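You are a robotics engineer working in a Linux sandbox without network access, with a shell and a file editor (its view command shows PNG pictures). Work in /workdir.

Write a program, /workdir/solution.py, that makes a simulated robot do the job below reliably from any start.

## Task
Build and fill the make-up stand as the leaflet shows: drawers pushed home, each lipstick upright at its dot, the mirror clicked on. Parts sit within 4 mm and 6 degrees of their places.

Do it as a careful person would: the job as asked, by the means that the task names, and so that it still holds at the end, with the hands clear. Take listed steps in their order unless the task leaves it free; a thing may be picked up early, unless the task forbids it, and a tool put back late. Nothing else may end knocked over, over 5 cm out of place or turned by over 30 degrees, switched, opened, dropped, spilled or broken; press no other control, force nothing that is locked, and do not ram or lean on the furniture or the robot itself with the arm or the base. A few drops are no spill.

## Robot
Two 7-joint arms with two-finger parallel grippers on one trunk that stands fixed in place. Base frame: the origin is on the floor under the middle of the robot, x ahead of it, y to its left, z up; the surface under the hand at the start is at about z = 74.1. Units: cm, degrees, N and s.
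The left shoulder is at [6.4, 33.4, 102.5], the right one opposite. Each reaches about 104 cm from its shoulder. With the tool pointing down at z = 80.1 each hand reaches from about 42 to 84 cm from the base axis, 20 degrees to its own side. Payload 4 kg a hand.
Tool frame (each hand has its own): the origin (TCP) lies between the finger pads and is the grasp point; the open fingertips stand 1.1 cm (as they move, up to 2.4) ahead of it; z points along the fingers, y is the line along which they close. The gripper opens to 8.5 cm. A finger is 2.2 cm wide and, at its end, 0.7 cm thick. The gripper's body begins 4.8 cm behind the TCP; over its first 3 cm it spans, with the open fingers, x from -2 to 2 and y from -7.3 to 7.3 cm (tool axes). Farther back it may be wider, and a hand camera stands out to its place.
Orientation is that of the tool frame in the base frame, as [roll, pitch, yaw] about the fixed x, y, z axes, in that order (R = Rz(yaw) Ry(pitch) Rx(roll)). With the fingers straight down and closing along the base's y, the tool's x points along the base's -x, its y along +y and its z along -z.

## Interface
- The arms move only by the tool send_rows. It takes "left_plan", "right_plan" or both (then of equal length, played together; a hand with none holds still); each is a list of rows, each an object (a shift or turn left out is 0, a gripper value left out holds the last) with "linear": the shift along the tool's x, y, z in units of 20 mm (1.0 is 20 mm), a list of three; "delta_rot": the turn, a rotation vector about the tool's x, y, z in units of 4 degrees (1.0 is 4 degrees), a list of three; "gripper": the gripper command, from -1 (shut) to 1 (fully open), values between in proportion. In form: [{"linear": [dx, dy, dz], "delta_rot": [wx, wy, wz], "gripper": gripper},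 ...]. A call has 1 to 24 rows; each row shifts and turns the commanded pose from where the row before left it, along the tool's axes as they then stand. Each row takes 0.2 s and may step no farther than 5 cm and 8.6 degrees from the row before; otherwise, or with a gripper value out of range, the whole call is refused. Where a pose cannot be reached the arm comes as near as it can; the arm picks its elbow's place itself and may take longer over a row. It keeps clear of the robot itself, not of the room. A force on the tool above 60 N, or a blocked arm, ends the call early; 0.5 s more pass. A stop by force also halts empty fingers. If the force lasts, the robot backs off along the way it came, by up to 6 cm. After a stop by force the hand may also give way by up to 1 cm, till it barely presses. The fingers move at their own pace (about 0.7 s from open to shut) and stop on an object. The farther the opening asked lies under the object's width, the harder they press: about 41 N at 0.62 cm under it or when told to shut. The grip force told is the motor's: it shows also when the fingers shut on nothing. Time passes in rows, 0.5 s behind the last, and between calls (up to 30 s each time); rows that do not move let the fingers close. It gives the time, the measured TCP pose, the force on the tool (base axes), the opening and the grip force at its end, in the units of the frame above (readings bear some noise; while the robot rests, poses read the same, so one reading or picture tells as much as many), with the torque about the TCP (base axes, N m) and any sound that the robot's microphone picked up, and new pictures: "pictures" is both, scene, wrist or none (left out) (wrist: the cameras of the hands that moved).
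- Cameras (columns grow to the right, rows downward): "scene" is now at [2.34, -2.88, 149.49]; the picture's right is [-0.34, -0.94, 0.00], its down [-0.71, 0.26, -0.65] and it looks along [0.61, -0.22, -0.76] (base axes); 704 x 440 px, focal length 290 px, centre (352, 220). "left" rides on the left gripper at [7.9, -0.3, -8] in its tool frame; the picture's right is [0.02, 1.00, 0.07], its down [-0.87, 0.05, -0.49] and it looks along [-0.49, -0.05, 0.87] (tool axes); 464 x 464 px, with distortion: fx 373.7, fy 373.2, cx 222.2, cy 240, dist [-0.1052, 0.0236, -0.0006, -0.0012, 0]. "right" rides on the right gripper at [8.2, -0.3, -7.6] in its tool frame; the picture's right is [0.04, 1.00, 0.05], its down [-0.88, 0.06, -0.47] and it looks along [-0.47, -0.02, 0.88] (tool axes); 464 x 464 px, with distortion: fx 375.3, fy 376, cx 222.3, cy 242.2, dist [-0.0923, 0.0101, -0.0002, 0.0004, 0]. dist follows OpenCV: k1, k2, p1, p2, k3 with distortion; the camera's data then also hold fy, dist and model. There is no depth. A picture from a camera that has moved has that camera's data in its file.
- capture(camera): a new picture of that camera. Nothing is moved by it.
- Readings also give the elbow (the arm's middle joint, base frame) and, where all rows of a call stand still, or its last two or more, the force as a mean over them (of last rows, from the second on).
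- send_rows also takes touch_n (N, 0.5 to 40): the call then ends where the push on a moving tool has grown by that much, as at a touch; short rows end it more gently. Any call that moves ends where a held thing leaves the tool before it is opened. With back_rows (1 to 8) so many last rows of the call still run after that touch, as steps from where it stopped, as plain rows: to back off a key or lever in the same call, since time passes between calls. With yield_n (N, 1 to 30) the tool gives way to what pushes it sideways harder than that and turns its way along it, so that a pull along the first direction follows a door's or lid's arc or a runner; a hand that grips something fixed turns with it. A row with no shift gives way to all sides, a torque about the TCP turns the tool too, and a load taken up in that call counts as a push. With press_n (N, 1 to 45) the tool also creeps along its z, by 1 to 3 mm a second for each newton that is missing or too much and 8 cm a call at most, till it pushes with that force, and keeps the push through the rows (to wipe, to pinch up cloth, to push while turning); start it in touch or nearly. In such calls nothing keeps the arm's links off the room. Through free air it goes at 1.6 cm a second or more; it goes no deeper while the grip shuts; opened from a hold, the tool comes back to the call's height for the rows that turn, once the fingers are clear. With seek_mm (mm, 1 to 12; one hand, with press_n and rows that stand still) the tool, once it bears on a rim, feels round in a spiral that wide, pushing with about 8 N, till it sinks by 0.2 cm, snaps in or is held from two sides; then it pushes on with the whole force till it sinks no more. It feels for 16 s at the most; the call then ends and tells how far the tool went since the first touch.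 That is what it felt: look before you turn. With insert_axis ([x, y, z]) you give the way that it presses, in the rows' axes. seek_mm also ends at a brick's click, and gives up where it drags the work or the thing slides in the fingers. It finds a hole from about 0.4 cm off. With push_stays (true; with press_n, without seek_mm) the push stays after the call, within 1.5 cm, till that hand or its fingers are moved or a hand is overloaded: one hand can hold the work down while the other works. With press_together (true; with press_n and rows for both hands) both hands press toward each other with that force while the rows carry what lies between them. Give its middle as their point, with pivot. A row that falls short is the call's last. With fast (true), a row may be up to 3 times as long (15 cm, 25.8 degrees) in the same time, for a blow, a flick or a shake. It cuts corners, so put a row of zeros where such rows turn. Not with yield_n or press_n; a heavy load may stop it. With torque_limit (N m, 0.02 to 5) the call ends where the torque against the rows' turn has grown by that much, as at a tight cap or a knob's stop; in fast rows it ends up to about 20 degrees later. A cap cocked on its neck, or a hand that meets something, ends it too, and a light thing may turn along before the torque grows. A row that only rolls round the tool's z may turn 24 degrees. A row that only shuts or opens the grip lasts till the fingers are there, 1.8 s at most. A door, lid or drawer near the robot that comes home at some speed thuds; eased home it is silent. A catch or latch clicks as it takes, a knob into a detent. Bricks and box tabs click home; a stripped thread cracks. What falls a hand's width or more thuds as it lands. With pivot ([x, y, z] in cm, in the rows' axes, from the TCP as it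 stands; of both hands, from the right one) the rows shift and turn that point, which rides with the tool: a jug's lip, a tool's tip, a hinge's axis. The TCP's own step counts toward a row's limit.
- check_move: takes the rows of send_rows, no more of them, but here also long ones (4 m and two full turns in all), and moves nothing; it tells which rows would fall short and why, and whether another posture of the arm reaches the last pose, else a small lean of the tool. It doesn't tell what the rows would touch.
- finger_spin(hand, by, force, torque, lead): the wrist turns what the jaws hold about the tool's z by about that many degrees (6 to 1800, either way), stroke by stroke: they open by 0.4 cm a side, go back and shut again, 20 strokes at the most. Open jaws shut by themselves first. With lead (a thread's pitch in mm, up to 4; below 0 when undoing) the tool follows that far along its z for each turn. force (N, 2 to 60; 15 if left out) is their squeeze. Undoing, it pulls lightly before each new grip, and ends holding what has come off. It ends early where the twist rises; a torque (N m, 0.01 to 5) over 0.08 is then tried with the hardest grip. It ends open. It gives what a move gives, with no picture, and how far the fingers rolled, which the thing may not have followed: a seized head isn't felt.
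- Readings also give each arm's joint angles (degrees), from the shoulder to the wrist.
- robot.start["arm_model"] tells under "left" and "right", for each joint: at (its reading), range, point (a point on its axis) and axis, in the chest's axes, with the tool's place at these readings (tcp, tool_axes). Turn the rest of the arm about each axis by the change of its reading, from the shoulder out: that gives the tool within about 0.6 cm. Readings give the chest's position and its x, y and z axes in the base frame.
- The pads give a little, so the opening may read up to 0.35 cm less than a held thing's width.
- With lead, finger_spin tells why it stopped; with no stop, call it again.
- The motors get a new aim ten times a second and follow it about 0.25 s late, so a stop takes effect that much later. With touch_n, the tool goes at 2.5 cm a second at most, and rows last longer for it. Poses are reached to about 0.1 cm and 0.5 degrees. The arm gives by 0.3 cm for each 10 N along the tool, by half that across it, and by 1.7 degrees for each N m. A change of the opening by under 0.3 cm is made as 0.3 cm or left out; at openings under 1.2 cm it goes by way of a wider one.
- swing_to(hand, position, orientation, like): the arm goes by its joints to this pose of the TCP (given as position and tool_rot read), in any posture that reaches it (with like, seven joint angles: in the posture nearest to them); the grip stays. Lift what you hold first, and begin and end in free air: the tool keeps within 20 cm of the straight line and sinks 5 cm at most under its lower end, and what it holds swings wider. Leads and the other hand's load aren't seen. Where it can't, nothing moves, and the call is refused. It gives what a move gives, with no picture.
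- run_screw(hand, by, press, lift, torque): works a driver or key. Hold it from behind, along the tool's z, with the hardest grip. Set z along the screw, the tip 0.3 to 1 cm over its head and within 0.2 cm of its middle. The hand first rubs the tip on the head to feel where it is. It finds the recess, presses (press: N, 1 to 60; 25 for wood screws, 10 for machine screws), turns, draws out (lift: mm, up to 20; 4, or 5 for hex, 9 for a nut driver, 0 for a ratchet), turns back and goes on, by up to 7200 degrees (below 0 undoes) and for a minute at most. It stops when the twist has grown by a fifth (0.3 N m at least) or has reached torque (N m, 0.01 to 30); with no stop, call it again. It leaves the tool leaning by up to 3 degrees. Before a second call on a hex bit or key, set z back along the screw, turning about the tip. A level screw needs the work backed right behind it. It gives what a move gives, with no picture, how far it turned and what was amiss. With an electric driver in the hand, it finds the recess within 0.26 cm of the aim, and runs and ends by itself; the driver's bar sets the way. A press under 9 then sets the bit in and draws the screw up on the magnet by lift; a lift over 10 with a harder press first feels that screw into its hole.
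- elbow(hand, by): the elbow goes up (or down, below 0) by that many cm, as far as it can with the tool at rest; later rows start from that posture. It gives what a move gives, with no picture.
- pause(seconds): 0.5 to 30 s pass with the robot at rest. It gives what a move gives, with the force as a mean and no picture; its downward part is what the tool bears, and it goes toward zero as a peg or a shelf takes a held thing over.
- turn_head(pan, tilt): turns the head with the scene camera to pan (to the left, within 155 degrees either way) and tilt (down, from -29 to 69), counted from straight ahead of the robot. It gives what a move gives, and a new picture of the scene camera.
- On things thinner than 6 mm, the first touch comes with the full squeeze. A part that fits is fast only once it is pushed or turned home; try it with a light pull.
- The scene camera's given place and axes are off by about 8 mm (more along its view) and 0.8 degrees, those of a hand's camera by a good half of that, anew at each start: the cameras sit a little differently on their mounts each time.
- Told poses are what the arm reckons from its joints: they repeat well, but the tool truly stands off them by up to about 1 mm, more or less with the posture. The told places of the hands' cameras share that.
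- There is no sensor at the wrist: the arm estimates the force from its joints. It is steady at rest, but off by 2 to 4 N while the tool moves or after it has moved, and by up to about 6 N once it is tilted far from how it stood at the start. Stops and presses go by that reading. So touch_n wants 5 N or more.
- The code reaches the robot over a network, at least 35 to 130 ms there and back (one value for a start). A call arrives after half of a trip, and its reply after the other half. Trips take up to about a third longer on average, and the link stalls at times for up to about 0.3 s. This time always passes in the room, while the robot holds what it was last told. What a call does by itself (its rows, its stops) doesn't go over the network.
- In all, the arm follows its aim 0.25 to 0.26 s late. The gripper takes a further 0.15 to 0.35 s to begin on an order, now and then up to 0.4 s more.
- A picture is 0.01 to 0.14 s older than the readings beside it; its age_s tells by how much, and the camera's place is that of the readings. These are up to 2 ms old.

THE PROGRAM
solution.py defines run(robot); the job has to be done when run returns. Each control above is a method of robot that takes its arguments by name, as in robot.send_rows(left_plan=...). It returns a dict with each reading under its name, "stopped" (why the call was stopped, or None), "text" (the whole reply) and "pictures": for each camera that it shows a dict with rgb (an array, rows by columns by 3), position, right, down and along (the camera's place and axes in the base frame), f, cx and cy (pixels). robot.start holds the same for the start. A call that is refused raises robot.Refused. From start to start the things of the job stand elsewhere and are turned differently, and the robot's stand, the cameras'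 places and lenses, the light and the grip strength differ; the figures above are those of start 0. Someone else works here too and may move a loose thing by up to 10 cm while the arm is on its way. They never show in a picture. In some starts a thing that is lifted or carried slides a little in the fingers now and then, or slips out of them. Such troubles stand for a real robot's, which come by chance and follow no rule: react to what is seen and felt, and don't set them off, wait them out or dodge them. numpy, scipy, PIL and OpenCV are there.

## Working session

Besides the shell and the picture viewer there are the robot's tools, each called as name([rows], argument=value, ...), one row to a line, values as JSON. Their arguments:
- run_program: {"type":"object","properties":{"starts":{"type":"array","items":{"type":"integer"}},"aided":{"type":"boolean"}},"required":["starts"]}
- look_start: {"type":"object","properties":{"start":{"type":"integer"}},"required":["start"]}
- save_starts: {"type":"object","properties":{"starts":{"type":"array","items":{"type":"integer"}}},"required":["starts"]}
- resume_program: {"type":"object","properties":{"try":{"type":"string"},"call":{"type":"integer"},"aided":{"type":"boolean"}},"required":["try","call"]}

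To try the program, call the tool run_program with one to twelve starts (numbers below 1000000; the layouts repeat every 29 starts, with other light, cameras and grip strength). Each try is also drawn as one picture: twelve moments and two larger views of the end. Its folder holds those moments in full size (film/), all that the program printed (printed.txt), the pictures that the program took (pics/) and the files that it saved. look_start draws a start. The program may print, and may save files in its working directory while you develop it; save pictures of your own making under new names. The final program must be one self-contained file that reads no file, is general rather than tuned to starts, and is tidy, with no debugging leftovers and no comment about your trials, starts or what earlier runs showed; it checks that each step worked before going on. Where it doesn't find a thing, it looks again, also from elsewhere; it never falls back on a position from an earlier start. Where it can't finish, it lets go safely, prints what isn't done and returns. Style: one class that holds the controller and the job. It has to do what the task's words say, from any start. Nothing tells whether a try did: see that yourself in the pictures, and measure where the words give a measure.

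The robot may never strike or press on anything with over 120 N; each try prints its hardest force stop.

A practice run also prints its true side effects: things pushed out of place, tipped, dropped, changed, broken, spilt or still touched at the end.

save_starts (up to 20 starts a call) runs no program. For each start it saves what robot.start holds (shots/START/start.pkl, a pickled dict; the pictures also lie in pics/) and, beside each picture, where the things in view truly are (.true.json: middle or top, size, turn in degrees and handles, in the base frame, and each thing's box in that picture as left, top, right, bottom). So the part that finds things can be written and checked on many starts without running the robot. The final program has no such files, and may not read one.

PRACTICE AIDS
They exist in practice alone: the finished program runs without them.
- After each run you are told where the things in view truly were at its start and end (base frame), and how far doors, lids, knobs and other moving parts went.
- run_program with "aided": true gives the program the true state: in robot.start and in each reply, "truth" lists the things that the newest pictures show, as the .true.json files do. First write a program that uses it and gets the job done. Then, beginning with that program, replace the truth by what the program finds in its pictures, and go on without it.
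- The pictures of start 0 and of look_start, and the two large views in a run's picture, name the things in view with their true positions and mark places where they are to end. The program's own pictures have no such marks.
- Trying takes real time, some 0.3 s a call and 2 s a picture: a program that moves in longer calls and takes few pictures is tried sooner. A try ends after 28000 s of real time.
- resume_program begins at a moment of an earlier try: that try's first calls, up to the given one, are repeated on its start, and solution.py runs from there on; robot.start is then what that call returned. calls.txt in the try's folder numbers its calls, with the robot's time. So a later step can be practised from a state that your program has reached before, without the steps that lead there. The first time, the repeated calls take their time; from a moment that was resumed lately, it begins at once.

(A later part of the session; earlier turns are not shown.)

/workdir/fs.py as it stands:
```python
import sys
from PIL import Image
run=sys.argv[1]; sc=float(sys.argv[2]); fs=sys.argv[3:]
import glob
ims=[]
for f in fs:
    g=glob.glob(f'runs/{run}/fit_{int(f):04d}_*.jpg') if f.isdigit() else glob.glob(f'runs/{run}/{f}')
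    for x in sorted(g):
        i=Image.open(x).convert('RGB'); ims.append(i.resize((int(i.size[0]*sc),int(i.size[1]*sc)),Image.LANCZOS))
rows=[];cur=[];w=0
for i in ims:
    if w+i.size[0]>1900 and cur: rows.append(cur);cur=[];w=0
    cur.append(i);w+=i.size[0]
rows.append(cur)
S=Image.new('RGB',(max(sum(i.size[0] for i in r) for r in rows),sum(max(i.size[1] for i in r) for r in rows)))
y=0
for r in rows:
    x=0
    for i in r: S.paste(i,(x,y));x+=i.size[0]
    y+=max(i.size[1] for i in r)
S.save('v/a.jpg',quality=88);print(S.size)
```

run_program(starts=[134,135,136,138,139,144,145,147])

```text
start 134: the program ran to its end; ended at 1413 s after 908 calls; force stops 0; side effects: none; picture: runs/061_start134/film.png
truly, at the start (base frame, cm): make-up stand base middle [71.5, 5.4, 74.7], turned 117.0 degrees; upright panel middle [64.3, 42.9, 78.0], turned 77.0 degrees; upright panel middle [63.4, 39.2, 78.0], turned 77.0 degrees; upright panel middle [62.6, 36.9, 78.0], turned 75.0 degrees; white back panel middle [65.2, 46.7, 77.6], turned -13.0 degrees; pink drawer middle [55.6, 23.8, 76.7], turned -103.0 degrees; pink drawer middle [74.8, 28.0, 76.7], turned -97.0 degrees; top deck middle [88.5, -18.2, 75.8], turned -136.0 degrees; ruby lipstick middle [61.4, -11.8, 77.5], turned -66.0 degrees; rose lipstick middle [72.8, -14.6, 77.5], turned 93.0 degrees; coral lipstick middle [78.5, -35.9, 77.5], turned -32.0 degrees; plum lipstick middle [64.7, -22.8, 77.5], turned -172.0 degrees; cocoa lipstick middle [73.4, -34.6, 77.5], turned -154.0 degrees; onyx lipstick middle [73.4, -27.8, 77.5], turned -88.0 degrees; black powder brush middle [58.7, -18.5, 80.9], turned -162.0 degrees; teal shadow brush middle [59.5, -37.8, 80.1], turned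 124.0 degrees
truly, at the end (base frame, cm): make-up stand base middle [62.3, -0.7, 74.7], turned -169.0 degrees; upright panel middle [51.1, -2.9, 78.2], turned -169.0 degrees; upright panel middle [62.3, -0.7, 78.2], turned 11.0 degrees; upright panel middle [73.5, 1.4, 78.2], turned 11.0 degrees; pink drawer middle [56.6, -1.1, 78.0], turned -169.0 degrees; pink drawer middle [67.8, 1.1, 78.0], turned -169.0 degrees; top deck middle [62.4, -1.1, 82.8], turned -169.0 degrees; ruby lipstick middle [71.0, 0.9, 85.7], turned -8.0 degrees; rose lipstick middle [67.5, 0.2, 85.7], turned 104.0 degrees; coral lipstick middle [64.1, -0.5, 85.7], turned 54.0 degrees; plum lipstick middle [60.6, -1.2, 85.7], turned -95.0 degrees; cocoa lipstick middle [57.2, -1.8, 85.7], turned -53.0 degrees; onyx lipstick middle [53.9, -2.5, 85.7], turned -61.0 degrees; black powder brush middle [72.9, -3.8, 88.3], turned 103.0 degrees; teal shadow brush middle [58.0, -6.7, 87.5], turned 151.0 degrees; teal shadow brush middle [68.7, -4.6, 87.5], turned -15.0 degrees
Mishap: the drawer is not in its place.
Mishap: the drawer is not home.
Mishap: stopped in row 7 (right hand): the held thing left the tool.
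The stand is built and filled.
calls 908 real 1323

start 135: the program ran to its end; ended at 1379 s after 836 calls; force stops 0; side effects: none; picture: runs/061_start135/film.png
truly, at the start (base frame, cm): make-up stand base middle [64.2, -19.6, 74.5], turned -103.0 degrees; upright panel middle [72.7, 22.2, 77.7], turned 52.0 degrees; upright panel middle [70.2, 21.0, 77.7], turned 52.0 degrees; upright panel middle [67.9, 18.0, 77.7], turned 52.0 degrees; white back panel middle [75.0, 27.0, 77.3], turned 142.0 degrees; pink drawer middle [56.8, 7.7, 76.4], turned -19.0 degrees; pink drawer middle [74.7, 1.5, 76.4], turned -106.0 degrees; top deck middle [88.0, -40.4, 75.6], turned -159.0 degrees; ruby lipstick middle [50.5, -69.9, 77.3], turned 50.0 degrees; rose lipstick middle [41.2, -55.8, 77.3], turned -19.0 degrees; coral lipstick middle [52.2, -23.1, 77.3], turned 127.0 degrees; plum lipstick middle [61.8, -41.8, 77.3], turned 28.0 degrees; cocoa lipstick middle [67.0, -42.2, 77.3], turned -169.0 degrees; onyx lipstick middle [54.0, -50.4, 77.3], turned -25.0 degrees; black powder brush middle [46.5, -27.4, 80.6], turned 113.0 degrees; teal shadow brush middle [44.6, -31.3, 79.8], turned -27.0 degrees
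truly, at the end (base frame, cm): make-up stand base middle [61.3, -7.8, 74.5], turned -88.0 degrees; upright panel middle [61.7, -19.0, 77.9], turned 92.0 degrees; upright panel middle [61.3, -7.8, 77.9], turned 92.0 degrees; upright panel middle [61.0, 3.5, 77.9], turned 92.0 degrees; pink drawer middle [60.7, -13.4, 77.8], turned -88.0 degrees; pink drawer middle [60.4, -2.1, 77.8], turned -88.0 degrees; top deck middle [61.7, -7.8, 82.5], turned -88.0 degrees; ruby lipstick middle [61.2, 0.8, 85.4], turned -175.0 degrees; rose lipstick middle [61.3, -2.7, 85.4], turned 44.0 degrees; coral lipstick middle [61.4, -6.1, 85.4], turned 158.0 degrees; plum lipstick middle [61.4, -9.5, 85.4], turned 59.0 degrees; cocoa lipstick middle [61.6, -12.9, 85.4], turned -138.0 degrees; onyx lipstick middle [61.7, -16.4, 85.4], turned 9.0 degrees; black powder brush middle [66.6, -17.1, 87.9], turned -36.0 degrees; teal shadow brush middle [66.5, -13.0, 87.2], turned -39.0 degrees; teal shadow brush middle [66.1, -2.3, 87.2], turned -75.0 degrees
Mishap: the drawer is not where it was.
The stand is built and filled.
calls 836 real 1277

start 136: the program ran to its end; ended at 1215 s after 737 calls; force stops 0; side effects: none; picture: runs/061_start136/film.png
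truly, at the start (base frame, cm): make-up stand base middle [56.9, 1.9, 75.2], turned -152.0 degrees; upright panel middle [53.9, 44.8, 78.4], turned 119.0 degrees; upright panel middle [55.8, 41.6, 78.4], turned 119.0 degrees; upright panel middle [57.6, 38.3, 78.4], turned 119.0 degrees; white back panel middle [52.1, 48.1, 78.0], turned 29.0 degrees; pink drawer middle [46.4, 18.9, 77.2], turned -123.0 degrees; pink drawer middle [63.4, 22.3, 77.2], turned 95.0 degrees; top deck middle [82.2, -13.0, 76.3], turned 17.0 degrees; ruby lipstick middle [59.8, -13.9, 78.0], turned -53.0 degrees; rose lipstick middle [58.6, -19.8, 78.0], turned -61.0 degrees; coral lipstick middle [68.4, -51.2, 78.0], turned -146.0 degrees; plum lipstick middle [56.9, -34.7, 78.0], turned -58.0 degrees; cocoa lipstick middle [56.0, -12.4, 78.0], turned 167.0 degrees; onyx lipstick middle [74.7, -31.0, 78.0], turned -76.0 degrees; black powder brush middle [46.4, -17.4, 81.2], turned 127.0 degrees; teal shadow brush middle [50.8, -35.6, 80.5], turned -90.0 degrees
truly, at the end (base frame, cm): make-up stand base middle [56.9, 1.9, 75.2], turned -152.0 degrees; upright panel middle [47.2, -3.4, 78.6], turned 28.0 degrees; upright panel middle [57.0, 1.8, 78.6], turned 29.0 degrees; upright panel middle [66.8, 7.0, 78.6], turned 28.0 degrees; pink drawer middle [51.8, -0.1, 78.5], turned -152.0 degrees; pink drawer middle [61.5, 5.1, 78.5], turned -152.0 degrees; top deck middle [57.2, 1.5, 83.1], turned -152.0 degrees; ruby lipstick middle [64.4, 5.7, 85.9], turned -41.0 degrees; rose lipstick middle [61.5, 4.1, 85.9], turned -31.0 degrees; coral lipstick middle [58.5, 2.5, 85.9], turned -103.0 degrees; plum lipstick middle [55.6, 1.0, 85.9], turned -31.0 degrees; cocoa lipstick middle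 [52.6, -0.7, 85.9], turned -136.0 degrees; onyx lipstick middle [49.5, -2.3, 85.9], turned -48.0 degrees; black powder brush middle [51.0, -6.8, 88.5], turned -174.0 degrees; teal shadow brush middle [54.7, -4.9, 87.7], turned -76.0 degrees; teal shadow brush middle [63.9, 0.0, 87.7], turned 106.0 degrees
Mishap: the drawer is not home.
The stand is built and filled.
calls 737 real 1128

start 138: the program ran to its end; ended at 1392 s after 873 calls; force stops 0; side effects: none; picture: runs/061_start138/film.png
truly, at the start (base frame, cm): make-up stand base middle [57.9, -9.9, 74.2], turned -30.0 degrees; upright panel middle [66.7, 33.9, 77.5], turned 81.0 degrees; upright panel middle [66.5, 27.9, 77.5], turned 82.0 degrees; upright panel middle [65.9, 24.0, 77.5], turned 82.0 degrees; white back panel middle [66.6, 36.0, 77.1], turned 172.0 degrees; pink drawer middle [58.8, 8.3, 76.2], turned -88.0 degrees; pink drawer middle [74.0, 7.2, 76.2], turned 170.0 degrees; top deck middle [71.6, -38.0, 75.3], turned 159.0 degrees; ruby lipstick middle [52.2, -41.9, 77.1], turned 173.0 degrees; rose lipstick middle [52.9, -24.6, 77.1], turned -117.0 degrees; coral lipstick middle [54.0, -33.5, 77.1], turned -134.0 degrees; plum lipstick middle [49.9, -50.1, 77.1], turned -165.0 degrees; cocoa lipstick middle [49.9, -27.9, 77.1], turned -44.0 degrees; onyx lipstick middle [70.9, -53.7, 77.1], turned 174.0 degrees; black powder brush middle [42.1, -31.1, 80.5], turned 49.0 degrees; teal shadow brush middle [42.4, -35.5, 79.7], turned -105.0 degrees
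truly, at the end (base frame, cm): make-up stand base middle [48.8, -3.8, 74.2], turned -89.0 degrees; upright panel middle [49.0, -3.8, 77.8], turned 92.0 degrees; upright panel middle [48.7, 8.0, 77.8], turned -89.0 degrees; upright panel middle [49.2, -15.5, 77.8], turned 92.0 degrees; white back panel middle [55.4, -3.6, 77.3], turned -89.0 degrees; pink drawer middle [48.0, 2.1, 77.6], turned -89.0 degrees; pink drawer middle [48.3, -9.6, 77.6], turned -89.0 degrees; top deck middle [49.3, -3.8, 82.5], turned -89.0 degrees; ruby lipstick middle [48.9, 5.2, 85.5], turned -126.0 degrees; rose lipstick middle [49.0, 1.6, 85.5], turned -86.0 degrees; coral lipstick middle [49.0, -2.0, 85.5], turned -102.0 degrees; plum lipstick middle [49.0, -5.6, 85.5], turned -104.0 degrees; cocoa lipstick middle [49.1, -9.1, 85.5], turned -27.0 degrees; onyx lipstick middle [49.3, -12.7, 85.5], turned -142.0 degrees; black powder brush middle [53.9, 6.3, 88.2], turned 49.0 degrees; teal shadow brush middle [54.0, 1.9, 87.4], turned -59.0 degrees
Mishap: the fingers met something on their way to the upright.
Mishap: the back panel does not sit right.
The stand is built and filled.
calls 873 real 1275

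start 139: the program ran to its end; ended at 1550 s after 947 calls; force stops 0; side effects: none; picture: runs/061_start139/film.png
truly, at the start (base frame, cm): make-up stand base middle [70.6, -3.5, 74.0], turned 88.0 degrees; upright panel middle [75.2, 38.7, 77.1], turned 84.0 degrees; upright panel middle [74.8, 35.0, 77.1], turned 84.0 degrees; upright panel middle [74.4, 31.3, 77.1], turned 84.0 degrees; white back panel middle [74.9, 41.0, 76.7], turned 174.0 degrees; pink drawer middle [57.8, 17.4, 75.9], turned -106.0 degrees; pink drawer middle [78.8, 17.6, 75.9], turned -102.0 degrees; top deck middle [82.9, -34.1, 75.0], turned -82.0 degrees; ruby lipstick middle [66.8, -30.1, 76.7], turned -83.0 degrees; rose lipstick middle [57.2, -14.2, 76.7], turned 103.0 degrees; coral lipstick middle [70.1, -34.6, 76.7], turned 67.0 degrees; plum lipstick middle [53.9, -19.5, 76.7], turned -173.0 degrees; cocoa lipstick middle [61.2, -43.6, 76.7], turned -30.0 degrees; onyx lipstick middle [63.7, -57.9, 76.7], turned -138.0 degrees; black powder brush middle [53.9, -24.0, 79.9], turned -60.0 degrees; teal shadow brush middle [53.9, -28.2, 79.2], turned 35.0 degrees
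truly, at the end (base frame, cm): make-up stand base middle [61.6, 2.0, 74.0], turned 1.0 degrees; upright panel middle [50.7, 2.0, 77.3], turned -179.0 degrees; upright panel middle [72.6, 2.2, 77.3], turned 1.0 degrees; white back panel middle [61.6, 8.1, 76.9], turned -179.0 degrees; pink drawer middle [56.1, 1.2, 77.2], turned 1.0 degrees; top deck middle [61.7, 2.4, 81.7], turned 1.0 degrees; ruby lipstick middle [53.3, 2.1, 84.5], turned -97.0 degrees; rose lipstick middle [56.7, 2.0, 84.5], turned 117.0 degrees; coral lipstick middle [60.0, 2.1, 84.5], turned 37.0 degrees; plum lipstick middle [63.3, 2.2, 84.5], turned 94.0 degrees; cocoa lipstick middle [66.7, 2.1, 84.5], turned 27.0 degrees; onyx lipstick middle [70.0, 2.2, 84.5], turned -152.0 degrees; black powder brush middle [52.4, 6.7, 87.1], turned -35.0 degrees; teal shadow brush middle [66.8, 6.9, 86.3], turned -10.0 degrees; teal shadow brush middle [56.5, 6.8, 86.3], turned -119.0 degrees; black powder brush middle [70.9, 6.9, 87.1], turned -117.0 degrees
Mishap: the fingers met something on their way to the upright.
Mishap: stopped in row 7 (right hand): the held thing left the tool.
The stand is built and filled.
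calls 947 real 1427

start 144: the program ran to its end; ended at 1702 s after 1086 calls; force stops 0; side effects: none; picture: runs/061_start144/film.png
truly, at the start (base frame, cm): make-up stand base middle [49.0, 12.6, 75.5], turned -154.0 degrees; upright panel middle [57.7, 55.8, 78.7], turned 117.0 degrees; upright panel middle [58.5, 53.6, 78.7], turned 120.0 degrees; upright panel middle [61.2, 49.1, 78.7], turned 117.0 degrees; white back panel middle [55.9, 59.2, 78.3], turned -153.0 degrees; pink drawer middle [43.8, 26.3, 77.4], turned 111.0 degrees; pink drawer middle [68.6, 29.9, 77.4], turned -102.0 degrees; top deck middle [84.1, -2.9, 76.5], turned -113.0 degrees; ruby lipstick middle [66.7, -13.5, 78.2], turned 18.0 degrees; rose lipstick middle [54.7, -30.4, 78.2], turned 101.0 degrees; coral lipstick middle [59.8, -15.3, 78.2], turned -146.0 degrees; plum lipstick middle [63.2, -18.3, 78.2], turned -5.0 degrees; cocoa lipstick middle [58.0, -43.2, 78.2], turned -93.0 degrees; onyx lipstick middle [62.6, -3.9, 78.2], turned -34.0 degrees; black powder brush middle [49.1, -1.3, 81.5], turned -49.0 degrees; teal shadow brush middle [49.3, -5.6, 80.8], turned 149.0 degrees
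truly, at the end (base frame, cm): make-up stand base middle [49.0, 13.3, 75.5], turned -154.0 degrees; upright panel middle [38.9, 8.4, 78.9], turned 26.0 degrees; pink drawer middle [53.5, 16.5, 78.7], turned -153.0 degrees; pink drawer middle [43.7, 11.5, 78.7], turned -154.0 degrees; top deck middle [49.2, 13.0, 83.4], turned -154.0 degrees; ruby lipstick middle [56.7, 17.1, 86.3], turned 44.0 degrees; rose lipstick middle [53.6, 15.5, 86.3], turned 143.0 degrees; coral lipstick middle [50.6, 14.0, 86.3], turned -135.0 degrees; plum lipstick middle [47.5, 12.5, 86.3], turned 36.0 degrees; cocoa lipstick middle [44.5, 11.0, 86.3], turned 39.0 degrees; onyx lipstick middle [41.3, 9.5, 86.3], turned -8.0 degrees; black powder brush middle [59.7, 13.1, 88.8], turned -68.0 degrees; teal shadow brush middle [46.4, 6.6, 88.1], turned 130.0 degrees; teal shadow brush middle [55.9, 11.3, 88.1], turned 45.0 degrees; black powder brush middle [42.6, 4.7, 88.8], turned 7.0 degrees; gold mirror stem middle [50.0, -20.1, 79.1], turned 3.0 degrees
Mishap: the post is not where it was.
Mishap: the post is not where it was.
Mishap: the post is not where it was.
Mishap: the fingers did not close on the post.
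Mishap: the post is not where it was.
Mishap: the post is not where it was.
Mishap: the post is not where it was.
Not done: post, 1 more.
calls 1086 real 1530

start 145: the program ran to its end; ended at 1271 s after 813 calls; force stops 0; side effects: none; picture: runs/061_start145/film.png
truly, at the start (base frame, cm): make-up stand base middle [65.2, -16.6, 74.8], turned 159.0 degrees; upright panel middle [72.3, 28.7, 78.0], turned 129.0 degrees; upright panel middle [75.9, 25.0, 78.0], turned 129.0 degrees; upright panel middle [78.3, 22.0, 78.0], turned 129.0 degrees; white back panel middle [71.1, 31.0, 77.6], turned -141.0 degrees; pink drawer middle [50.4, 5.2, 76.7], turned -121.0 degrees; pink drawer middle [72.1, 2.2, 76.7], turned -85.0 degrees; top deck middle [69.4, -50.0, 75.9], turned -76.0 degrees; ruby lipstick middle [36.5, -54.4, 77.5], turned 29.0 degrees; rose lipstick middle [53.4, -45.1, 77.5], turned 79.0 degrees; coral lipstick middle [61.9, -28.7, 77.5], turned 40.0 degrees; plum lipstick middle [49.6, -62.4, 77.5], turned -172.0 degrees; cocoa lipstick middle [45.1, -27.3, 77.5], turned -4.0 degrees; onyx lipstick middle [41.9, -23.6, 77.5], turned -83.0 degrees; black powder brush middle [44.7, -36.0, 80.9], turned 147.0 degrees; teal shadow brush middle [44.5, -40.4, 80.1], turned 172.0 degrees
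truly, at the end (base frame, cm): make-up stand base middle [50.2, -13.9, 74.8], turned 173.0 degrees; upright panel middle [61.5, -15.3, 78.2], turned -7.0 degrees; upright panel middle [38.9, -12.7, 78.2], turned -6.0 degrees; upright panel middle [50.2, -14.0, 78.2], turned -6.0 degrees; pink drawer middle [56.0, -13.8, 78.1], turned 174.0 degrees; pink drawer middle [44.8, -12.5, 78.1], turned 174.0 degrees; top deck middle [50.2, -14.4, 82.8], turned 174.0 degrees; ruby lipstick middle [58.8, -15.1, 85.7], turned 22.0 degrees; rose lipstick middle [55.3, -14.7, 85.7], turned 102.0 degrees; coral lipstick middle [51.9, -14.3, 85.7], turned 64.0 degrees; plum lipstick middle [48.5, -14.0, 85.7], turned -118.0 degrees; cocoa lipstick middle [45.0, -13.6, 85.7], turned 79.0 degrees; onyx lipstick middle [41.6, -13.2, 85.7], turned -88.0 degrees; black powder brush middle [59.2, -20.0, 88.3], turned 57.0 degrees; teal shadow brush middle [55.0, -19.6, 87.5], turned 121.0 degrees; teal shadow brush middle [44.3, -18.5, 87.5], turned 25.0 degrees
Mishap: stopped in row 5 (left hand): the held thing left the tool.
The stand is built and filled.
calls 813 real 1193

start 147: the program ran to its end; ended at 1376 s after 842 calls; force stops 0; side effects: none; picture: runs/061_start147/film.png
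truly, at the start (base frame, cm): make-up stand base middle [65.0, 18.8, 74.8], turned -78.0 degrees; upright panel middle [58.9, 63.0, 78.1], turned 136.0 degrees; upright panel middle [63.3, 59.7, 78.1], turned 135.0 degrees; upright panel middle [65.5, 58.9, 78.1], turned 136.0 degrees; white back panel middle [57.8, 65.2, 77.7], turned -135.0 degrees; pink drawer middle [45.2, 29.3, 76.8], turned -168.0 degrees; pink drawer middle [66.6, 42.1, 76.8], turned 101.0 degrees; top deck middle [85.3, -8.7, 75.9], turned -178.0 degrees; ruby lipstick middle [61.4, -8.6, 77.7], turned -128.0 degrees; rose lipstick middle [57.6, -25.6, 77.7], turned 74.0 degrees; coral lipstick middle [70.4, -21.4, 77.7], turned 24.0 degrees; plum lipstick middle [66.2, 3.2, 77.7], turned -41.0 degrees; cocoa lipstick middle [63.2, -15.8, 77.7], turned -98.0 degrees; onyx lipstick middle [65.4, -7.2, 77.7], turned -97.0 degrees; black powder brush middle [48.5, -0.1, 81.1], turned 77.0 degrees; teal shadow brush middle [49.3, -4.4, 80.3], turned -79.0 degrees
truly, at the end (base frame, cm): make-up stand base middle [62.4, 18.8, 74.8], turned -91.0 degrees; upright panel middle [62.7, 30.4, 78.3], turned 88.0 degrees; upright panel middle [62.4, 18.8, 78.3], turned 89.0 degrees; upright panel middle [62.1, 7.2, 78.3], turned 89.0 degrees; pink drawer middle [61.5, 13.0, 78.2], turned -91.0 degrees; pink drawer middle [61.8, 24.6, 78.2], turned -91.0 degrees; top deck middle [62.9, 18.8, 83.0], turned -92.0 degrees; ruby lipstick middle [62.9, 27.6, 86.0], turned -99.0 degrees; rose lipstick middle [62.8, 24.1, 86.0], turned 41.0 degrees; coral lipstick middle [62.6, 20.6, 86.0], turned 53.0 degrees; plum lipstick middle [62.5, 17.1, 86.0], turned -26.0 degrees; cocoa lipstick middle [62.4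, 13.5, 86.0], turned -116.0 degrees; onyx lipstick middle [62.4, 10.0, 86.0], turned -83.0 degrees; black powder brush middle [67.9, 28.4, 88.6], turned 119.0 degrees; teal shadow brush middle [67.7, 24.2, 87.8], turned -37.0 degrees; teal shadow brush middle [67.4, 13.2, 87.9], turned 131.0 degrees
Mishap: the upright is not where it was.
The stand is built and filled.
calls 842 real 1237
```

```bash
cd /workdir; grep -n "post" runs/061_start144/log.txt | cut -c1-220 | head -80; ls runs/061_start144 | grep -i post | head -40
```

```text
62:50 146s likeliest post 0.32 59 [49.11 -15.64 75.16]
675:619 1004s plan post left [0 0 5.4] 0 0.35 3.50 left [0 0 5.4] 0 2.22 3.50 meet None cost 2.57
676:619 1004s CHOSEN post left [0 0 5.4] 0 0.35 3.50 left [0 0 5.4] 0 2.22 3.50 meet None cost 2.57
682:627 1013s measure post 0.30 [0.01 -0.14 0 0.03 0.02 -0.09]
683:627 1013s MISHAP the post is not where it was work>advance>approach
732:670 1052s still post 0.26 87.87 [0 0.25 -0.02 -0.47 -0.02 0.3]
738:677 1059s measure post 0.14 [0.47 0.01 0 0.04 0.82 0.01] [-0.01 0.01 0 -0.01 -0.01 0]
746:686 1074s likeliest post 0.37 59 [49.74 -19.95 75.17]
747:686 1081s likeliest post 0.24 59 [49.75 -24.43 77.17]
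752:691 1098s likeliest post 0.34 59 [49.83 -19.97 75.09]
753:691 1108s likeliest post 0.27 59 [48.49 -24.99 75.97]
756:693 1125s likeliest post 0.32 59 [49.97 -20.05 75.12]
757:693 1133s likeliest post 0.26 59 [49.45 -21.93 75.42]
774:717 1165s likeliest post 0.40 59 [83.25 77.95 74.96]
775:717 1177s likeliest post 0.28 59 [48.44 -25 76.08]
776:717 1177s REFOUND post [83.25 77.95 75.05 24.7 1.2 -36.9]
778:717 1177s plan post left [0 0 5.4] -10 30.42 3.50 left [0 0 5.4] -10 2.43 3.50 meet None cost 32.85
779:717 1178s plan post None
780:717 1178s CHOSEN post left [0 0 5.4] -10 30.42 3.50 left [0 0 5.4] -10 2.43 3.50 meet None cost 32.85
785:723 1191s measure post 0.09 [-0.04 0.03 0 -0.02 -0.14 -0.1]
786:723 1191s MISHAP the post is not where it was work>advance>approach
836:768 1229s still post 0.52 48.23 [0.17 0.1 0 -0.17 0.52 0.08]
842:774 1234s measure post 0.34 [0.54 0.05 0.02 -0.54 1.79 0.09] [-0.01 -0.01 0 0.01 -0.01 0]
850:782 1243s likeliest post 0.45 19 [84.83 78.1 75.49]
851:782 1246s likeliest post 0.46 31 [85.83 72.24 77.9]
852:782 1246s REFOUND post [85.83 72.24 77.9 46.3 -0.6 -91.7]
854:782 1246s plan post left [0 0 5.4] 0 13.73 3.50 left [0 0 5.4] 0 3.66 3.50 meet None cost 17.39
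855:782 1246s CHOSEN post left [0 0 5.4] 0 13.73 3.50 left [0 0 5.4] 0 3.66 3.50 meet None cost 17.39
861:789 1255s measure post 0.31 [-0.11 0.05 -0.01 -0.09 -0.92 -0.35]
862:789 1255s MISHAP the post is not where it was work>advance>approach
918:842 1298s still post 0.47 53.18 [0.06 -0.01 0 0.24 -0.14 -0.08]
925:850 1304s measure post 0.34 [-0.08 -0.06 -0.05 0.2 -1.27 -0.3] [0 0.03 0 -0.04 0 0]
934:860 1313s likeliest post 0.44 19 [82.8 76.32 75.29]
935:860 1319s likeliest post 0.39 59 [82.88 76.72 76.52]
936:860 1319s REFOUND post [82.8 76.32 75.29 10.1 -8.2 0.8]
938:860 1319s plan post left [0 0 5.4] -30 20.90 3.50 left [0 0 5.4] -30 14.19 3.50 meet None cost 35.10
939:860 1320s plan post None
940:860 1320s CHOSEN post left [0 0 5.4] -30 20.90 3.50 left [0 0 5.4] -30 14.19 3.50 meet None cost 35.10
944:865 1327s measure post 0.62 [-0.01 -0.01 0 0.03 -0.02 0]
946:865 1327s plan post left [0 0 5.4] -30 19.59 3.50 left [0 0 5.4] -30 14.89 3.50 meet None cost 34.48
947:865 1328s plan post None
948:865 1328s CHOSEN post left [0 0 5.4] -30 19.59 3.50 left [0 0 5.4] -30 14.89 3.50 meet None cost 34.48
953:871 1332s measure post 0.45 [0 0 0 -0.02 -0.02 -0.35]
955:871 1332s plan post left [0 0 5.4] -30 20.18 3.50 left [0 0 5.4] -30 16.34 3.50 meet None cost 36.52
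956:871 1333s plan post None
957:871 1333s CHOSEN post left [0 0 5.4] -30 20.18 3.50 left [0 0 5.4] -30 16.34 3.50 meet None cost 36.52
960:875 1335s measure post 0.50 [0 0 0 0.02 0.02 -0.27]
966:880 1340s MISHAP the fingers did not close on the post work>advance>carry_out>fetch>grasp
1015:924 1375s still post 0.28 45.72 [0.35 -0.14 0.01 0.35 0.97 0.03]
1020:929 1379s measure post 0.21 [-0.35 0.12 -0.04 -0.32 -1.02 0.2] [0.01 0.01 0 -0.02 0.01 0]
1027:936 1389s likeliest post 0.46 38 [86.93 80.18 75.27]
1028:936 1392s likeliest post 0.46 19 [87.47 79.95 76.67]
1029:936 1392s REFOUND post [87.47 79.95 76.67 23.4 -0.4 -66.9]
1031:936 1392s plan post left [0 0 5.4] -20 43.34 3.50 left [0 0 5.4] -20 16.82 3.50 meet None cost 60.15
1032:936 1393s plan post None
1033:936 1393s CHOSEN post left [0 0 5.4] -20 43.34 3.50 left [0 0 5.4] -20 16.82 3.50 meet None cost 60.15
1038:942 1402s measure post 0.18 [-0.02 0 0 0 -0.02 0.28]
1039:942 1402s MISHAP the post is not where it was work>advance>approach
1096:996 1445s still post 0.52 36.29 [-0.22 -0.4 -0.02 0.68 -0.22 0.06]
1101:1001 1448s measure post 0.50 [0.14 -0.53 -0.01 0.67 -0.03 -0.88] [-0.01 -0.01 0 0.01 -0.02 -0.01]
1107:1007 1457s likeliest post 0.39 59 [88.45 75.3 75.45]
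1108:1007 1461s likeliest post 0.44 37 [84.24 76.37 78.24]
1109:1007 1461s REFOUND post [84.24 76.37 78.24 13 -3.4 -12.9]
1111:1007 1461s plan post left [0 0 5.4] 30 32.50 3.50 left [0 0 5.4] 30 15.85 3.50 meet None cost 48.35
1112:1007 1461s plan post None
1113:1007 1461s CHOSEN post left [0 0 5.4] 30 32.50 3.50 left [0 0 5.4] 30 15.85 3.50 meet None cost 48.35
1117:1012 1468s measure post 0.36 [0.01 0.01 0 0.04 0.06 0.25]
1118:1012 1468s MISHAP the post is not where it was work>advance>approach
1175:1066 1514s still post 0.38 44.11 [-0.46 0.08 0 -0.1 -0.26 -0.22]
1182:1074 1520s measure post 0.54 [0.13 -0.06 0.03 -0.2 -0.96 0.04] [-0.01 0 0 0.01 -0.02 0]
1184:1074 1521s plan post left [0 0 5.4] 30 32.84 3.50 left [0 0 5.4] 30 16.29 3.50 meet None cost 49.13
1185:1074 1521s plan post None
1186:1074 1521s CHOSEN post left [0 0 5.4] 30 32.84 3.50 left [0 0 5.4] 30 16.29 3.50 meet None cost 49.13
1190:1079 1525s measure post 0.39 [0 0.01 0 0.06 0 0.06]
1191:1079 1525s MISHAP the post is not where it was work>advance>approach
fit_0627_post.jpg
fit_0677_post.jpg
fit_0723_post.jpg
fit_0774_post.jpg
fit_0789_post.jpg
fit_0850_post.jpg
fit_0865_post.jpg
fit_0871_post.jpg
fit_0875_post.jpg
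fit_0929_post.jpg
fit_0942_post.jpg
fit_1001_post.jpg
fit_1012_post.jpg
fit_1074_post.jpg
fit_1079_post.jpg
```

```bash
cd /workdir && sed -n 1,80p runs/061_start144/log.txt | grep -v "play\|look_at" | cut -c1-260; cat src/g_see*.py
```

```text
2 4s    . l 26 [57.99 16.02 112.07] err [-0.01 0.02 0.07] 0.14 F [-1.1 0 -0.4] open 2.43  
2 4s    . r 25 [58.02 -30.05 112.04] err [0.02 -0.05 0.04] 0.10 F [-2 0.3 0.2] open 2.56  
5 6s    . l 3 [65.99 8.08 112.01] err [-0.01 0.08 0.01] 0.16 F [-0.7 0.4 0.3] open 8.51  
5 6s    . r 6 [65.94 -51.9 111.98] err [-0.06 0.1 -0.02] 0.15 F [0 -1.5 -0.3] open 8.51  
8 8s    . l 5 [66.01 27.87 112.02] err [0.01 -0.13 0.02] 0.24 F [-1.3 0.5 -0.1] open 8.51  
8 8s    . r 5 [65.98 -34.13 111.99] err [-0.02 -0.13 -0.01] 0.17 F [-0.9 0.7 -0.4] open 8.51  
11 10s    . l 4 [66.01 44.02 112.01] err [0.01 0.02 0.01] 0.26 F [-0.4 -0.5 1.7] open 8.51  
11 10s    . r 6 [66.04 -12.09 112.08] err [0.04 -0.09 0.08] 0.19 F [0.2 -0.5 0.2] open 8.51  
14 12s    . l 4 [51.02 44.02 112.02] err [0.02 0.02 0.02] 0.27 F [-0.1 0.6 -0.1] open 8.51  
14 12s    . r 4 [50.98 -11.94 111.95] err [-0.02 0.06 -0.05] 0.14 F [-1.3 -1.3 1.7] open 8.51  
17 14s    . l 4 [51.01 28.04 111.99] err [0.01 0.04 -0.01] 0.40 F [-0.5 0.5 0] open 8.51  
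17 14s    . r 6 [50.87 -34 111.98] err [-0.13 0 -0.02] 0.21 F [0.8 -0.2 0.3] open 8.51  
20 17s    . l 5 [51.11 8.24 112.02] err [0.11 0.24 0.02] 0.20 F [-1.4 -0.9 0.6] open 8.51  
20 17s    . r 5 [51.02 -51.81 112.01] err [0.02 0.19 0.01] 0.19 F [0.2 -0.9 0.4] open 8.51  
22 22s likeliest base 0.77 6 [48.84 12.63 74.39]
22 26s likeliest deck 0.55 6 [83.76 -2.72 74.64]
22 29s likeliest drawer 0.63 6 [69.46 29.74 74.53]
22 32s likeliest drawer 0.63 6 [42.81 26 74.51]
22 35s calibrated 25.01 74.76 [0.08 -0.19 0.05 0.37 -0.14 -0.17] [-0.29 0.05 0.05 0.34 0.05 0.37] 0.81 0.92
22 39s likeliest base 0.86 6 [48.91 12.66 74.77]
22 45s likeliest deck 0.68 6 [83.67 -2.68 74.78]
22 47s likeliest drawer 0.76 6 [69.41 29.79 74.74]
22 48s likeliest drawer 0.69 6 [42.8 26.01 74.78]
22 54s likeliest leaflet 0.50 19 [78.42 40.02 75.13]
24 62s    . r 5 [44 -43.95 108.05] err [0 0.05 0.05] 0.10 F [-0.9 -0.3 1.2] open 8.51  
26 65s    . l 8 [50.16 20.13 111.46] err [0 0.06 -0.09] 0.13 F [-0.4 -1.1 0.1] open 8.51  
27 66s    . l 6 [50.07 21.47 97.13] err [0 0.03 -0.03] 0.09 F [0.2 -1.8 1.5] open 8.51  
30 69s    . l 8 [45.56 10.99 94.85] err [-0.03 -0.01 -0.06] 0.06 F [0 0.2 0] open 8.51  
31 70s    . l 7 [43.93 1.49 95.45] err [-0.04 0.02 -0.06] 0.35 F [1 0.6 1.5] open 8.51  
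34 74s    . l 10 [43.29 5.33 97.41] err [0.01 0.05 -0.06] 0.35 F [-0.8 -0.1 -0.8] open 8.51  
35 75s    . l 9 [41.85 9.09 97.36] err [-0.01 0.03 -0.09] 0.07 F [-0.7 -0.8 0.7] open 8.51  
36 76s    . l 8 [40.1 12.38 97.13] err [0.04 0.1 -0.03] 0.40 F [-0.2 -0.6 0] open 8.51  
39 79s    . l 12 [45.73 23.69 107.81] err [0.07 0.07 0] 0.12 F [-0.9 -1.1 -0.9] open 8.51  
40 80s    . l 11 [47.61 39.78 107.74] err [-0.02 0.05 -0.04] 0.17 F [-0.9 -0.2 -0.9] open 8.51  
41 81s    . l 10 [44.04 54.76 107.99] err [0.04 0.1 -0.01] 0.28 F [-1 -0.7 0.5] open 8.51  
43 84s    . r 11 [47.64 -8.23 107.35] err [0.03 0.09 0] 0.29 F [-0.5 -1 1.4] open 8.51  
44 85s    . r 9 [36.91 9.59 96.81] err [-0.04 0.02 -0.01] 0.17 F [-0.9 -0.5 1.4] open 8.51  
47 88s    . r 10 [36.52 -1.4 92.65] err [0 -0.02 0.07] 0.22 F [-1.2 0.1 1.7] open 8.51  
48 89s    . r 8 [48.06 -1.63 95.68] err [0.03 0.01 0.08] 0.20 F [-1 1 1.3] open 8.51  
50 99s calibrated 25.00 74.80 [0.06 -0.18 0.05 0.41 -0.09 -0.2] [-0.28 0.05 0.05 0.35 0.07 0.43] 0.81 0.92
50 100s likeliest upright 0.79 1 [58.4 53.7 75.13]
50 102s likeliest back panel 0.57 1 [55.77 59.19 75.23]
50 103s likeliest upright 0.82 1 [61.06 49.12 75.12]
50 105s likeliest upright 0.70 1 [57.55 55.85 75.12]
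50 108s likeliest ruby lipstick 0.68 1 [66.67 -13.45 74.81]
50 114s likeliest rose lipstick 0.49 19 [54.71 -30.37 74.81]
50 116s likeliest coral lipstick 0.58 1 [59.8 -15.26 74.8]
50 118s likeliest plum lipstick 0.59 1 [63.2 -18.23 74.84]
50 122s likeliest cocoa lipstick 0.48 19 [58.04 -43.18 74.61]
50 123s likeliest onyx lipstick 0.70 1 [62.62 -3.82 74.81]
50 125s likeliest shadow brush 0.62 1 [49.27 -5.53 75.26]
50 127s likeliest shadow brush 0.58 1 [49.69 -14.08 75.28]
50 129s likeliest powder brush 0.58 1 [49.5 -9.82 75.21]
50 131s likeliest powder brush 0.57 1 [49.05 -1.3 75.22]
50 135s likeliest mirror 0.53 19 [37.39 48.33 75.6]
50 146s likeliest post 0.32 59 [49.11 -15.64 75.16]
50 148s POINT 1
50 153s plan upright left [0 0 5.2] 0 6.86 1.30 left [0 0 5.2] 0 0.44 3.20 meet None cost 7.30
50 155s plan upright left [0 0 5.2] 0 0.93 3.20 left [0 0 5.2] 0 0.44 3.20 meet None cost 1.37
50 156s plan upright None
50 156s plan upright None
50 157s plan upright left [0 0 5.2] 0 0.93 3.20 left [0 0 5.2] 0 0.26 3.20 meet None cost 1.19
50 157s plan upright None
50 158s plan upright None
50 159s plan upright left [0 0 5.2] 0 0.93 3.20 left [0 0 5.2] 0 0.12 3.20 meet None cost 1.05
50 160s plan upright None
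50 160s CHOSEN upright left [0 0 5.2] 0 0.93 3.20 left [0 0 5.2] 0 0.12 3.20 meet None cost 1.05
51 169s    . l 2 [44.05 54.72 108] err [0.05 0.06 0] 0.22 F [-0.7 -0.3 0.9] open 3.23  
53 170s    . l 11 [61.06 49.08 88.48] err [-0.02 0.02 -0.01] 0.12 F [-1.3 -1.1 0] open 3.23  
54 171s measure upright 0.79 [-0.02 -0.07 0 0 0 -0.24]
55 172s    . l 5 [61.16 49.17 85.67] err [0.02 0.08 -0.02] 0.17 F [-1.5 -1.4 1] open 3.23 {'touch_n': 20} 
56 173s    . l 4 [61.22 49.16 81.46] err [0.08 0.05 -0.03] 0.17 F [-0.5 -1 0.9] open 3.23 {'touch_n': 9} 
57 174s    . l 2 [61.23 49.14 81.46] err [0.09 0.03 -0.03] 0.23 F [-0.3 -1.5 0.9] open 0.77  
59 183s    . l 34 [61.18 49.16 85.64] err [0.04 0.05 -0.05] 0.18 F [-0.8 0.2 -1.2] open 0.77 {'touch_n': 40} 

    # ------------------------------------------------------------ looking

    def picture(self, hand):
        shot, mount = self.robot.capture(camera=hand)['pictures'][hand], self.mounts[hand]
        tools = {hand: told_camera(shot) @ inverse(mount.told), OTHER[hand]: self.tool(OTHER[hand])}
        return make_view(hand, shot, mount, tools, [thing('hand', hand_shape(self.opening(side)), pose(), side) for side in tools])

    def viewpoint(self, hand, points, distance, dislike, headroom):
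        """The best tool pose from which to see the points, and its cost; dislike rates the lines of sight."""
        target, camera = points.mean(0), self.mounts[hand].told @ self.mounts[hand].pose
        obstacles, other = self.obstacles(), OTHER[hand]
        blockers = [(item.shape, self.where(item), -.1) for item in self.things]
        blockers.append((hand_shape(round(self.opening(other), 1)), self.tool(other), .3))
        tools = np.vstack([pose(target) @ GAZES @ shift(z=-distance - more) @ turn(X, -7) @ inverse(camera) for more in (0, 7, 16)])
        towards = apply(inverse(self.aims[hand] @ camera @ turn(X, 7)), target)
        if angle_between(towards, Z) < 14 and norm(towards) > distance - 5:
            tools = np.vstack([tools, self.aims[hand][None]])
        eyes = (tools @ camera)[:, :3, 3]
        costs = self.strain(hand, tools, 10) + dislike(unit(target - eyes)) + .5 * abs(norm(target - eyes, axis=1) - distance)
        costs += 5 * np.maximum(self.height + headroom - tools[:, 2, 3], 0)
        costs += 4 * (norm(tools[:, :3, 3] - self.aims[hand][:3, 3], axis=1) > .1)
        best = np.inf, None
        for index in np.argsort(costs):
            if costs[index] >= best[0]:
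                break
            if self.arm_gap(hand, [tools[index]]) > 6:
                cost = costs[index] + 25 * (1 - unhidden(eyes[index], points, blockers).mean())
                if cost < best[0] and self.clearance(hand_shape(WIDE_OPEN), [tools[index]], obstacles, 4) > 3.9:
                    best = cost, tools[index]
        return best

    def look_at(self, points, distance, dislike, hands=SIDES, headroom=0.):
        """A picture of the points by the free hand that sees them best, as a list of one view or none."""
        for _ in range(4):
            options = [(*self.viewpoint(hand, points, distance, dislike, headroom), hand) for hand in hands if not self.held(hand)]
            cost, tool, hand = min(options, key=first_of)
            log('look_at', hand, cost)  #D
            if tool is None:
                break
            with contextlib.suppress(RuntimeError):
                if sum(apart(tool, self.aims[hand])) > .1:
                    self.travel(hand, tool)
                if self.opening(hand) < 8:
                    self.set_opening(hand, WIDE_OPEN)
                return [self.picture(hand)]
        return []

    def look_round(self, place, distance, count, hands=SIDES):
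        """Pictures of a place from several sides, from above whatever may have come to stand there."""
        views = []

        def dislike(rays):
            return 20 * abs(rays[:, 2] + .85) + sum(30 * np.maximum(rays @ view.told[:3, 2] - .5, 0) for view in views)

        for _ in range(count):
            views += self.look_at(np.array([place]), distance, dislike, hands, TALLEST + 2)
        return views

    def sweep(self, skew=0):
        """Pictures of the whole table from above, by both hands at once."""
        columns = [((8, 0), (-52, -4)), ((28, 10), (-34, -3)), ((44, 20), (-12, 0))]
        views = []
        for x, lean, row in ((66, 36, columns), (51, 17, columns[::-1])):
            for column in row:
                goals = {hand: shift(x, y, self.height + 38) @ turn(X, roll) @ turn(Z, -skew * SIDES[hand])
                         @ turn(Y, -lean) @ FINGERS_DOWN for hand, (y, roll) in zip(SIDES, column)}
                views += self.look_from(goals, WIDE_OPEN)
        return views

    def look_from(self, goals, opening):
        """Takes the free hands, high above the table, to their goals, and a picture with each."""
        paths, goals = {}, {hand: goal for hand, goal in goals.items() if not self.held(hand)}
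        for hand, goal in goals.items():
            above = drawn_in(hand, shift(z=goal[2, 3] - self.aims[hand][2, 3]) @ self.aims[hand])
            paths[hand] = route(hand, self.joints(hand), [self.aims[hand], above], [goal])
        self.play(paths, opening)
        return [self.picture(hand) for hand in goals]

    # ------------------------------------------------------------ finding

    def resize(self, factor):
        self.scale *= factor
        for name, kind in self.kinds.items():
            rescale(kind.shape, 1 if name == 'leaflet' else factor)

    def spread(self, item, spread):
        """The spread of a thing's pose, without the turn that a round thing doesn't show."""
        return np.array(spread, float) * [1, 1, 1, 1, 1, self.kinds[item.name].symmetry != ROUND]

    def overlaps(self, item, others):
        """Whether a thing would reach into one of the others, or lie in the leaflet's plane like a picture in it."""
        points = apply(self.where(item), item.shape.skin - .15 * item.shape.normals)
        for other in others:
            depth, share = (.8, .4) if other.name == 'leaflet' else (-.1, .08)
            local = apply(inverse(self.where(other)), points)
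            if norm(local - other.shape.centre, axis=1).min() < other.shape.radius and (distance_to(other.shape, local) < depth).mean() > share:
                return True
        return False

    def likeliest(self, name, views, stances, near=None, height_doubt=.15, tilt_doubt=.5, on_top=False):
        """The best match in the views for a kind of thing, among the known things or on top of them, with its score."""
        kind, area, others = self.kinds[name], self.table, self.things
        if near is not None:
            area = area * (.2 * within(9, near) + .8 * within(18, near))
        layer = layer_maker(views, [item for item in others if not on_top or item.name in (name, 'leaflet')], self.height, self.table)

        def offers(stance, sunk):
            period = 360 / kind.symmetry if stance[2, 2] > .99 else 360
            marks = marks_of(kind.shape, stance, sunk, on_top)
            for score, frame in proposals(marks, period, layer, area if area.any() else self.table):
                item = thing(name, kind.shape, shift(z=self.height) @ frame @ stance)
                item.sunk = sunk
                yield score, item

        best = -1., None
        ranked = heapq.merge(*itertools.starmap(offers, stances), key=lambda offer: -offer[0])
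        for rank, (_, item) in enumerate(itertools.islice(ranked, 60)):
            upward = abs(item.pose[2, :3])
            shifts = (.25 + .05 * (kind.shape.high - kind.shape.low)) * (1 - upward) + height_doubt * upward
            spread = self.spread(item, np.r_[shifts, tilt_doubt * (1 - upward) + 3 * upward])
            if tilt_doubt > 2:
                fit(item, views, spread, others)
            elif kind.shape.radius < 5.5:
                adjust(sightings(views, [item], others), [(item, spread * [1, 1, 1, 1, 1, 4], item.pose)], (3, 2))
            result = fit(item, views, spread, others, wide=kind.shape.radius >= 5.5)
            score = result.support * result.amount / (result.amount + 8) * colour_match(item, views, others)
            if score > best[0] and not self.overlaps(item, others):
                best = score, item
            if best[0] > FOUND + .1 * (rank < 19) and rank >= (6 if kind.symmetry == 1 else 1):
                break
        log('likeliest', name, best[0], rank, best[1] and best[1].pose[:3, 3])  #D
        return best

    def find(self, name, views, near=None, stances=None, enough=FOUND, perches=(), **options):
        """Finds a thing that isn't known yet, in one of the stances on the table or of the perches on other things.
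        Where the views don't show it, more are taken and added to them."""
        kind = self.kinds[name]
        for attempt in range(6):
            score, item = self.likeliest(name, views, stances or [(kind.stance, kind.sunk)], near if attempt < 3 else None, **options)
            if perches and score < FOUND + .1:
                score, item = max((score, item), self.likeliest(name, views, perches, near, on_top=True, **options), key=first_of)
            if score > enough - .016 * attempt:
                self.things.append(item)
                return item
            place = near if near is not None and attempt == 0 else item and apply(item.pose, item.shape.centre)
            if attempt in (2, 4) or place is None:
                self.park_both()
                views += self.sweep(30 * (3 - attempt))
            else:
                views += self.look_round(place, 22 + kind.shape.radius, 2)
        raise LookupError(f'the {name} is nowhere to be seen')

    def calibrate_on_fingers(self, hand, views):
        """Finds how a camera sits on its hand from where it shows the fingers."""
        mount, trials = self.mounts[hand], []
        for offset in (-.7, 0, .7):
            mount.pose = shift(y=offset)
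            search(finger_sightings(views), mount, [.4, .3, .5, .1, .1, .4],
                   lambda seen: -leverage(seen, camera_of(seen.view, seen.subject)))
            fingers = finger_sightings(views)
            adjust(fingers, [(mount, np.full(6, .5), pose())])
            trials.append((support(fingers)[0], mount.pose))
        mount.pose = max(trials, key=first_of)[1]

    def calibrate(self, views, parts):
        """Fits the cameras' mounts, the kit's scale and the table's height to parts that stand on the table."""
        def scale_and_height(seen):
            outward = ((seen.world - seen.subject.pose[:3, 3]) * seen.gain).sum(1)
            return np.c_[.03 * outward, seen.gain[:, 2]] * (seen.subject.hand is None)

        for tolerance in (5, 4, 3, 2, 1.5, 1, .8, .8):
            for part in parts:
                part.pose = levelled(part.pose, self.height)
            free = [(mount, np.full(6, .5), pose()) for mount in self.mounts.values()]
            free += [(view.error, .6 * ARM_ERROR, pose()) for view in views]
            free += [(part, np.array([1, 1, 0, 0, 0, 5.]), part.pose) for part in parts]
            step, _ = adjust(sightings(views, parts, self.things) + finger_sightings(views[:6]), free, (tolerance,),
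                             scale_and_height, 2)
            self.resize(1 + .03 * step[-2])
            self.height += step[-1]
        log('calibrated', self.scale * 26.4, self.height, *[difference(pose(), m.pose) for m in self.mounts.values()], support(sightings(views, parts, self.things))[0], support(finger_sightings(views[:6]))[0])  #D

    def survey(self):
        """Calibrates the hand cameras and finds all parts and what stands in their way."""
        views = self.look_from({hand: shift(58, y, self.height + 38) @ turn(Y, -30) @ FINGERS_DOWN
                                for hand, y in zip(SIDES, (16, -30))}, 2.5) + self.sweep()
        for hand, mount in self.mounts.items():
            own = [view for view in views if view.name == hand]
            self.calibrate_on_fingers(hand, own[:2])
            mount.table = table_colour(own, self.height)
        self.resize(.96 / self.scale)
        self.things = []
        self.table = table_area(views, self.height)
        large = ('base', 'deck', 'drawer', 'drawer')
        self.height = np.median([self.find(name, views, enough=.3, height_doubt=.8).pose[2, 3] for name in large])
        self.calibrate(views, self.things)
        self.things = []
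        self.base, *_ = parts = [self.find(name, views) for name in large]
        self.find('leaflet', views)
        self.table &= within(REACH, shoulder('left')) | within(REACH, shoulder('right'))
        for hand, side in SIDES.items():
            self.parks[hand][1, 3] = side * max(44, side * self.base.pose[1, 3] + 42)
        for hand in SIDES:
            self.park(OTHER[hand])
            views += self.look_round(self.base.pose[:3, 3], 34, 3, [hand])
        self.calibrate(views, parts)
        rack = self.find('upright', views).pose[:3, 3] + 4 * Z
        for name in ('back panel', 'upright', 'upright'):
            self.find(name, views, rack)
        for shade in SHADES:
            self.find(shade + ' lipstick', views)
        brushes = [self.find(name, views) for name in reversed(CUPS) for _ in CUPS[name]]
        self.find('mirror', views)
        self.find('post', views, np.mean([part.pose[:3, 3] for part in brushes], axis=0) + 5 * Z, enough=.3)
        self.map_table(views)
        log_survey(self, views)  #D

    def map_table(self, views):
        """Maps the holders, of which the rack is hidden by its panels, the area of the job and the usable table top."""
        layer = layer_maker(views, self.things, self.height, self.table)
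        dark = cv2.morphologyEx(np.uint8(np.maximum(layer('dark', .4), layer('dark', 2.6)) > .55), cv2.MORPH_OPEN, np.ones((4, 4)))
        dark |= distance_map(np.vstack([apply(panel.pose, panel.shape.skin[norm(panel.shape.skin, axis=1) < 3.5])
                                        for panel in self.things if panel.name in PANELS])) < 1.4
        cells = GRID_ORIGIN + 2 * CELL * np.argwhere(dark[::2, ::2])
        cells = cells[KDTree([item.pose[:2, 3] for item in self.things if self.kinds[item.name].stance[2, 3]]).query(cells)[0] < 6]
        self.holders = np.vstack([np.c_[cells, np.full(len(cells), self.height + z)] for z in (.9, 2.6)])
        points = self.obstacles()
        self.bounds = ConvexHull(np.vstack([points] + [(shoulder(hand), self.parks[hand][:3, 3]) for hand in SIDES])[:, :2]).equations
        outside = distance_map(points[points[:, 2] < self.height + 2])
        bare = cv2.morphologyEx(np.uint8(layer('table', 0) > .42), cv2.MORPH_CLOSE, np.ones((3, 3)))
        self.margins = CELL * cv2.distanceTransform((outside < 1.5) | bare & (outside < 11), cv2.DIST_L2, 3)
        self.table = (outside < 3) | self.table & (outside < 25)
```

```bash
cd /workdir && python - <<'EOF'
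import cv2,numpy as np,glob
ims=[cv2.imread(f'runs/061_start144/{f}') for f in ('fit_0627_post.jpg','fit_0677_post.jpg')]
print([i.shape for i in ims])
EOF
grep -n capture runs/061_start144/calls.txt | awk -F: '$1>620 && $1<700' | head -30; python fs.py 061_start144 1 627 682 684 686 689 691
```

```text
[(928, 928, 3), (928, 1856, 3)]
627:627 1023.0 s capture
632:632 1034.6 s capture
633:633 1034.7 s capture
635:635 1037.3 s capture
636:636 1037.5 s capture
638:638 1039.5 s capture
639:639 1039.6 s capture
641:641 1042.1 s capture
642:642 1042.2 s capture
644:644 1044.8 s capture
645:645 1044.9 s capture
647:647 1046.7 s capture
648:648 1046.8 s capture
649:649 1046.9 s capture
653:653 1052.3 s capture
657:657 1057.1 s capture
662:662 1064.5 s capture
666:666 1071.4 s capture
670:670 1078.0 s capture
673:673 1081.4 s capture
677:677 1086.8 s capture
678:678 1087.0 s capture
682:682 1092.0 s capture
686:686 1097.0 s capture
687:687 1111.2 s capture
691:691 1115.7 s capture
692:692 1131.7 s capture
693:693 1131.8 s capture
(928, 928)
```

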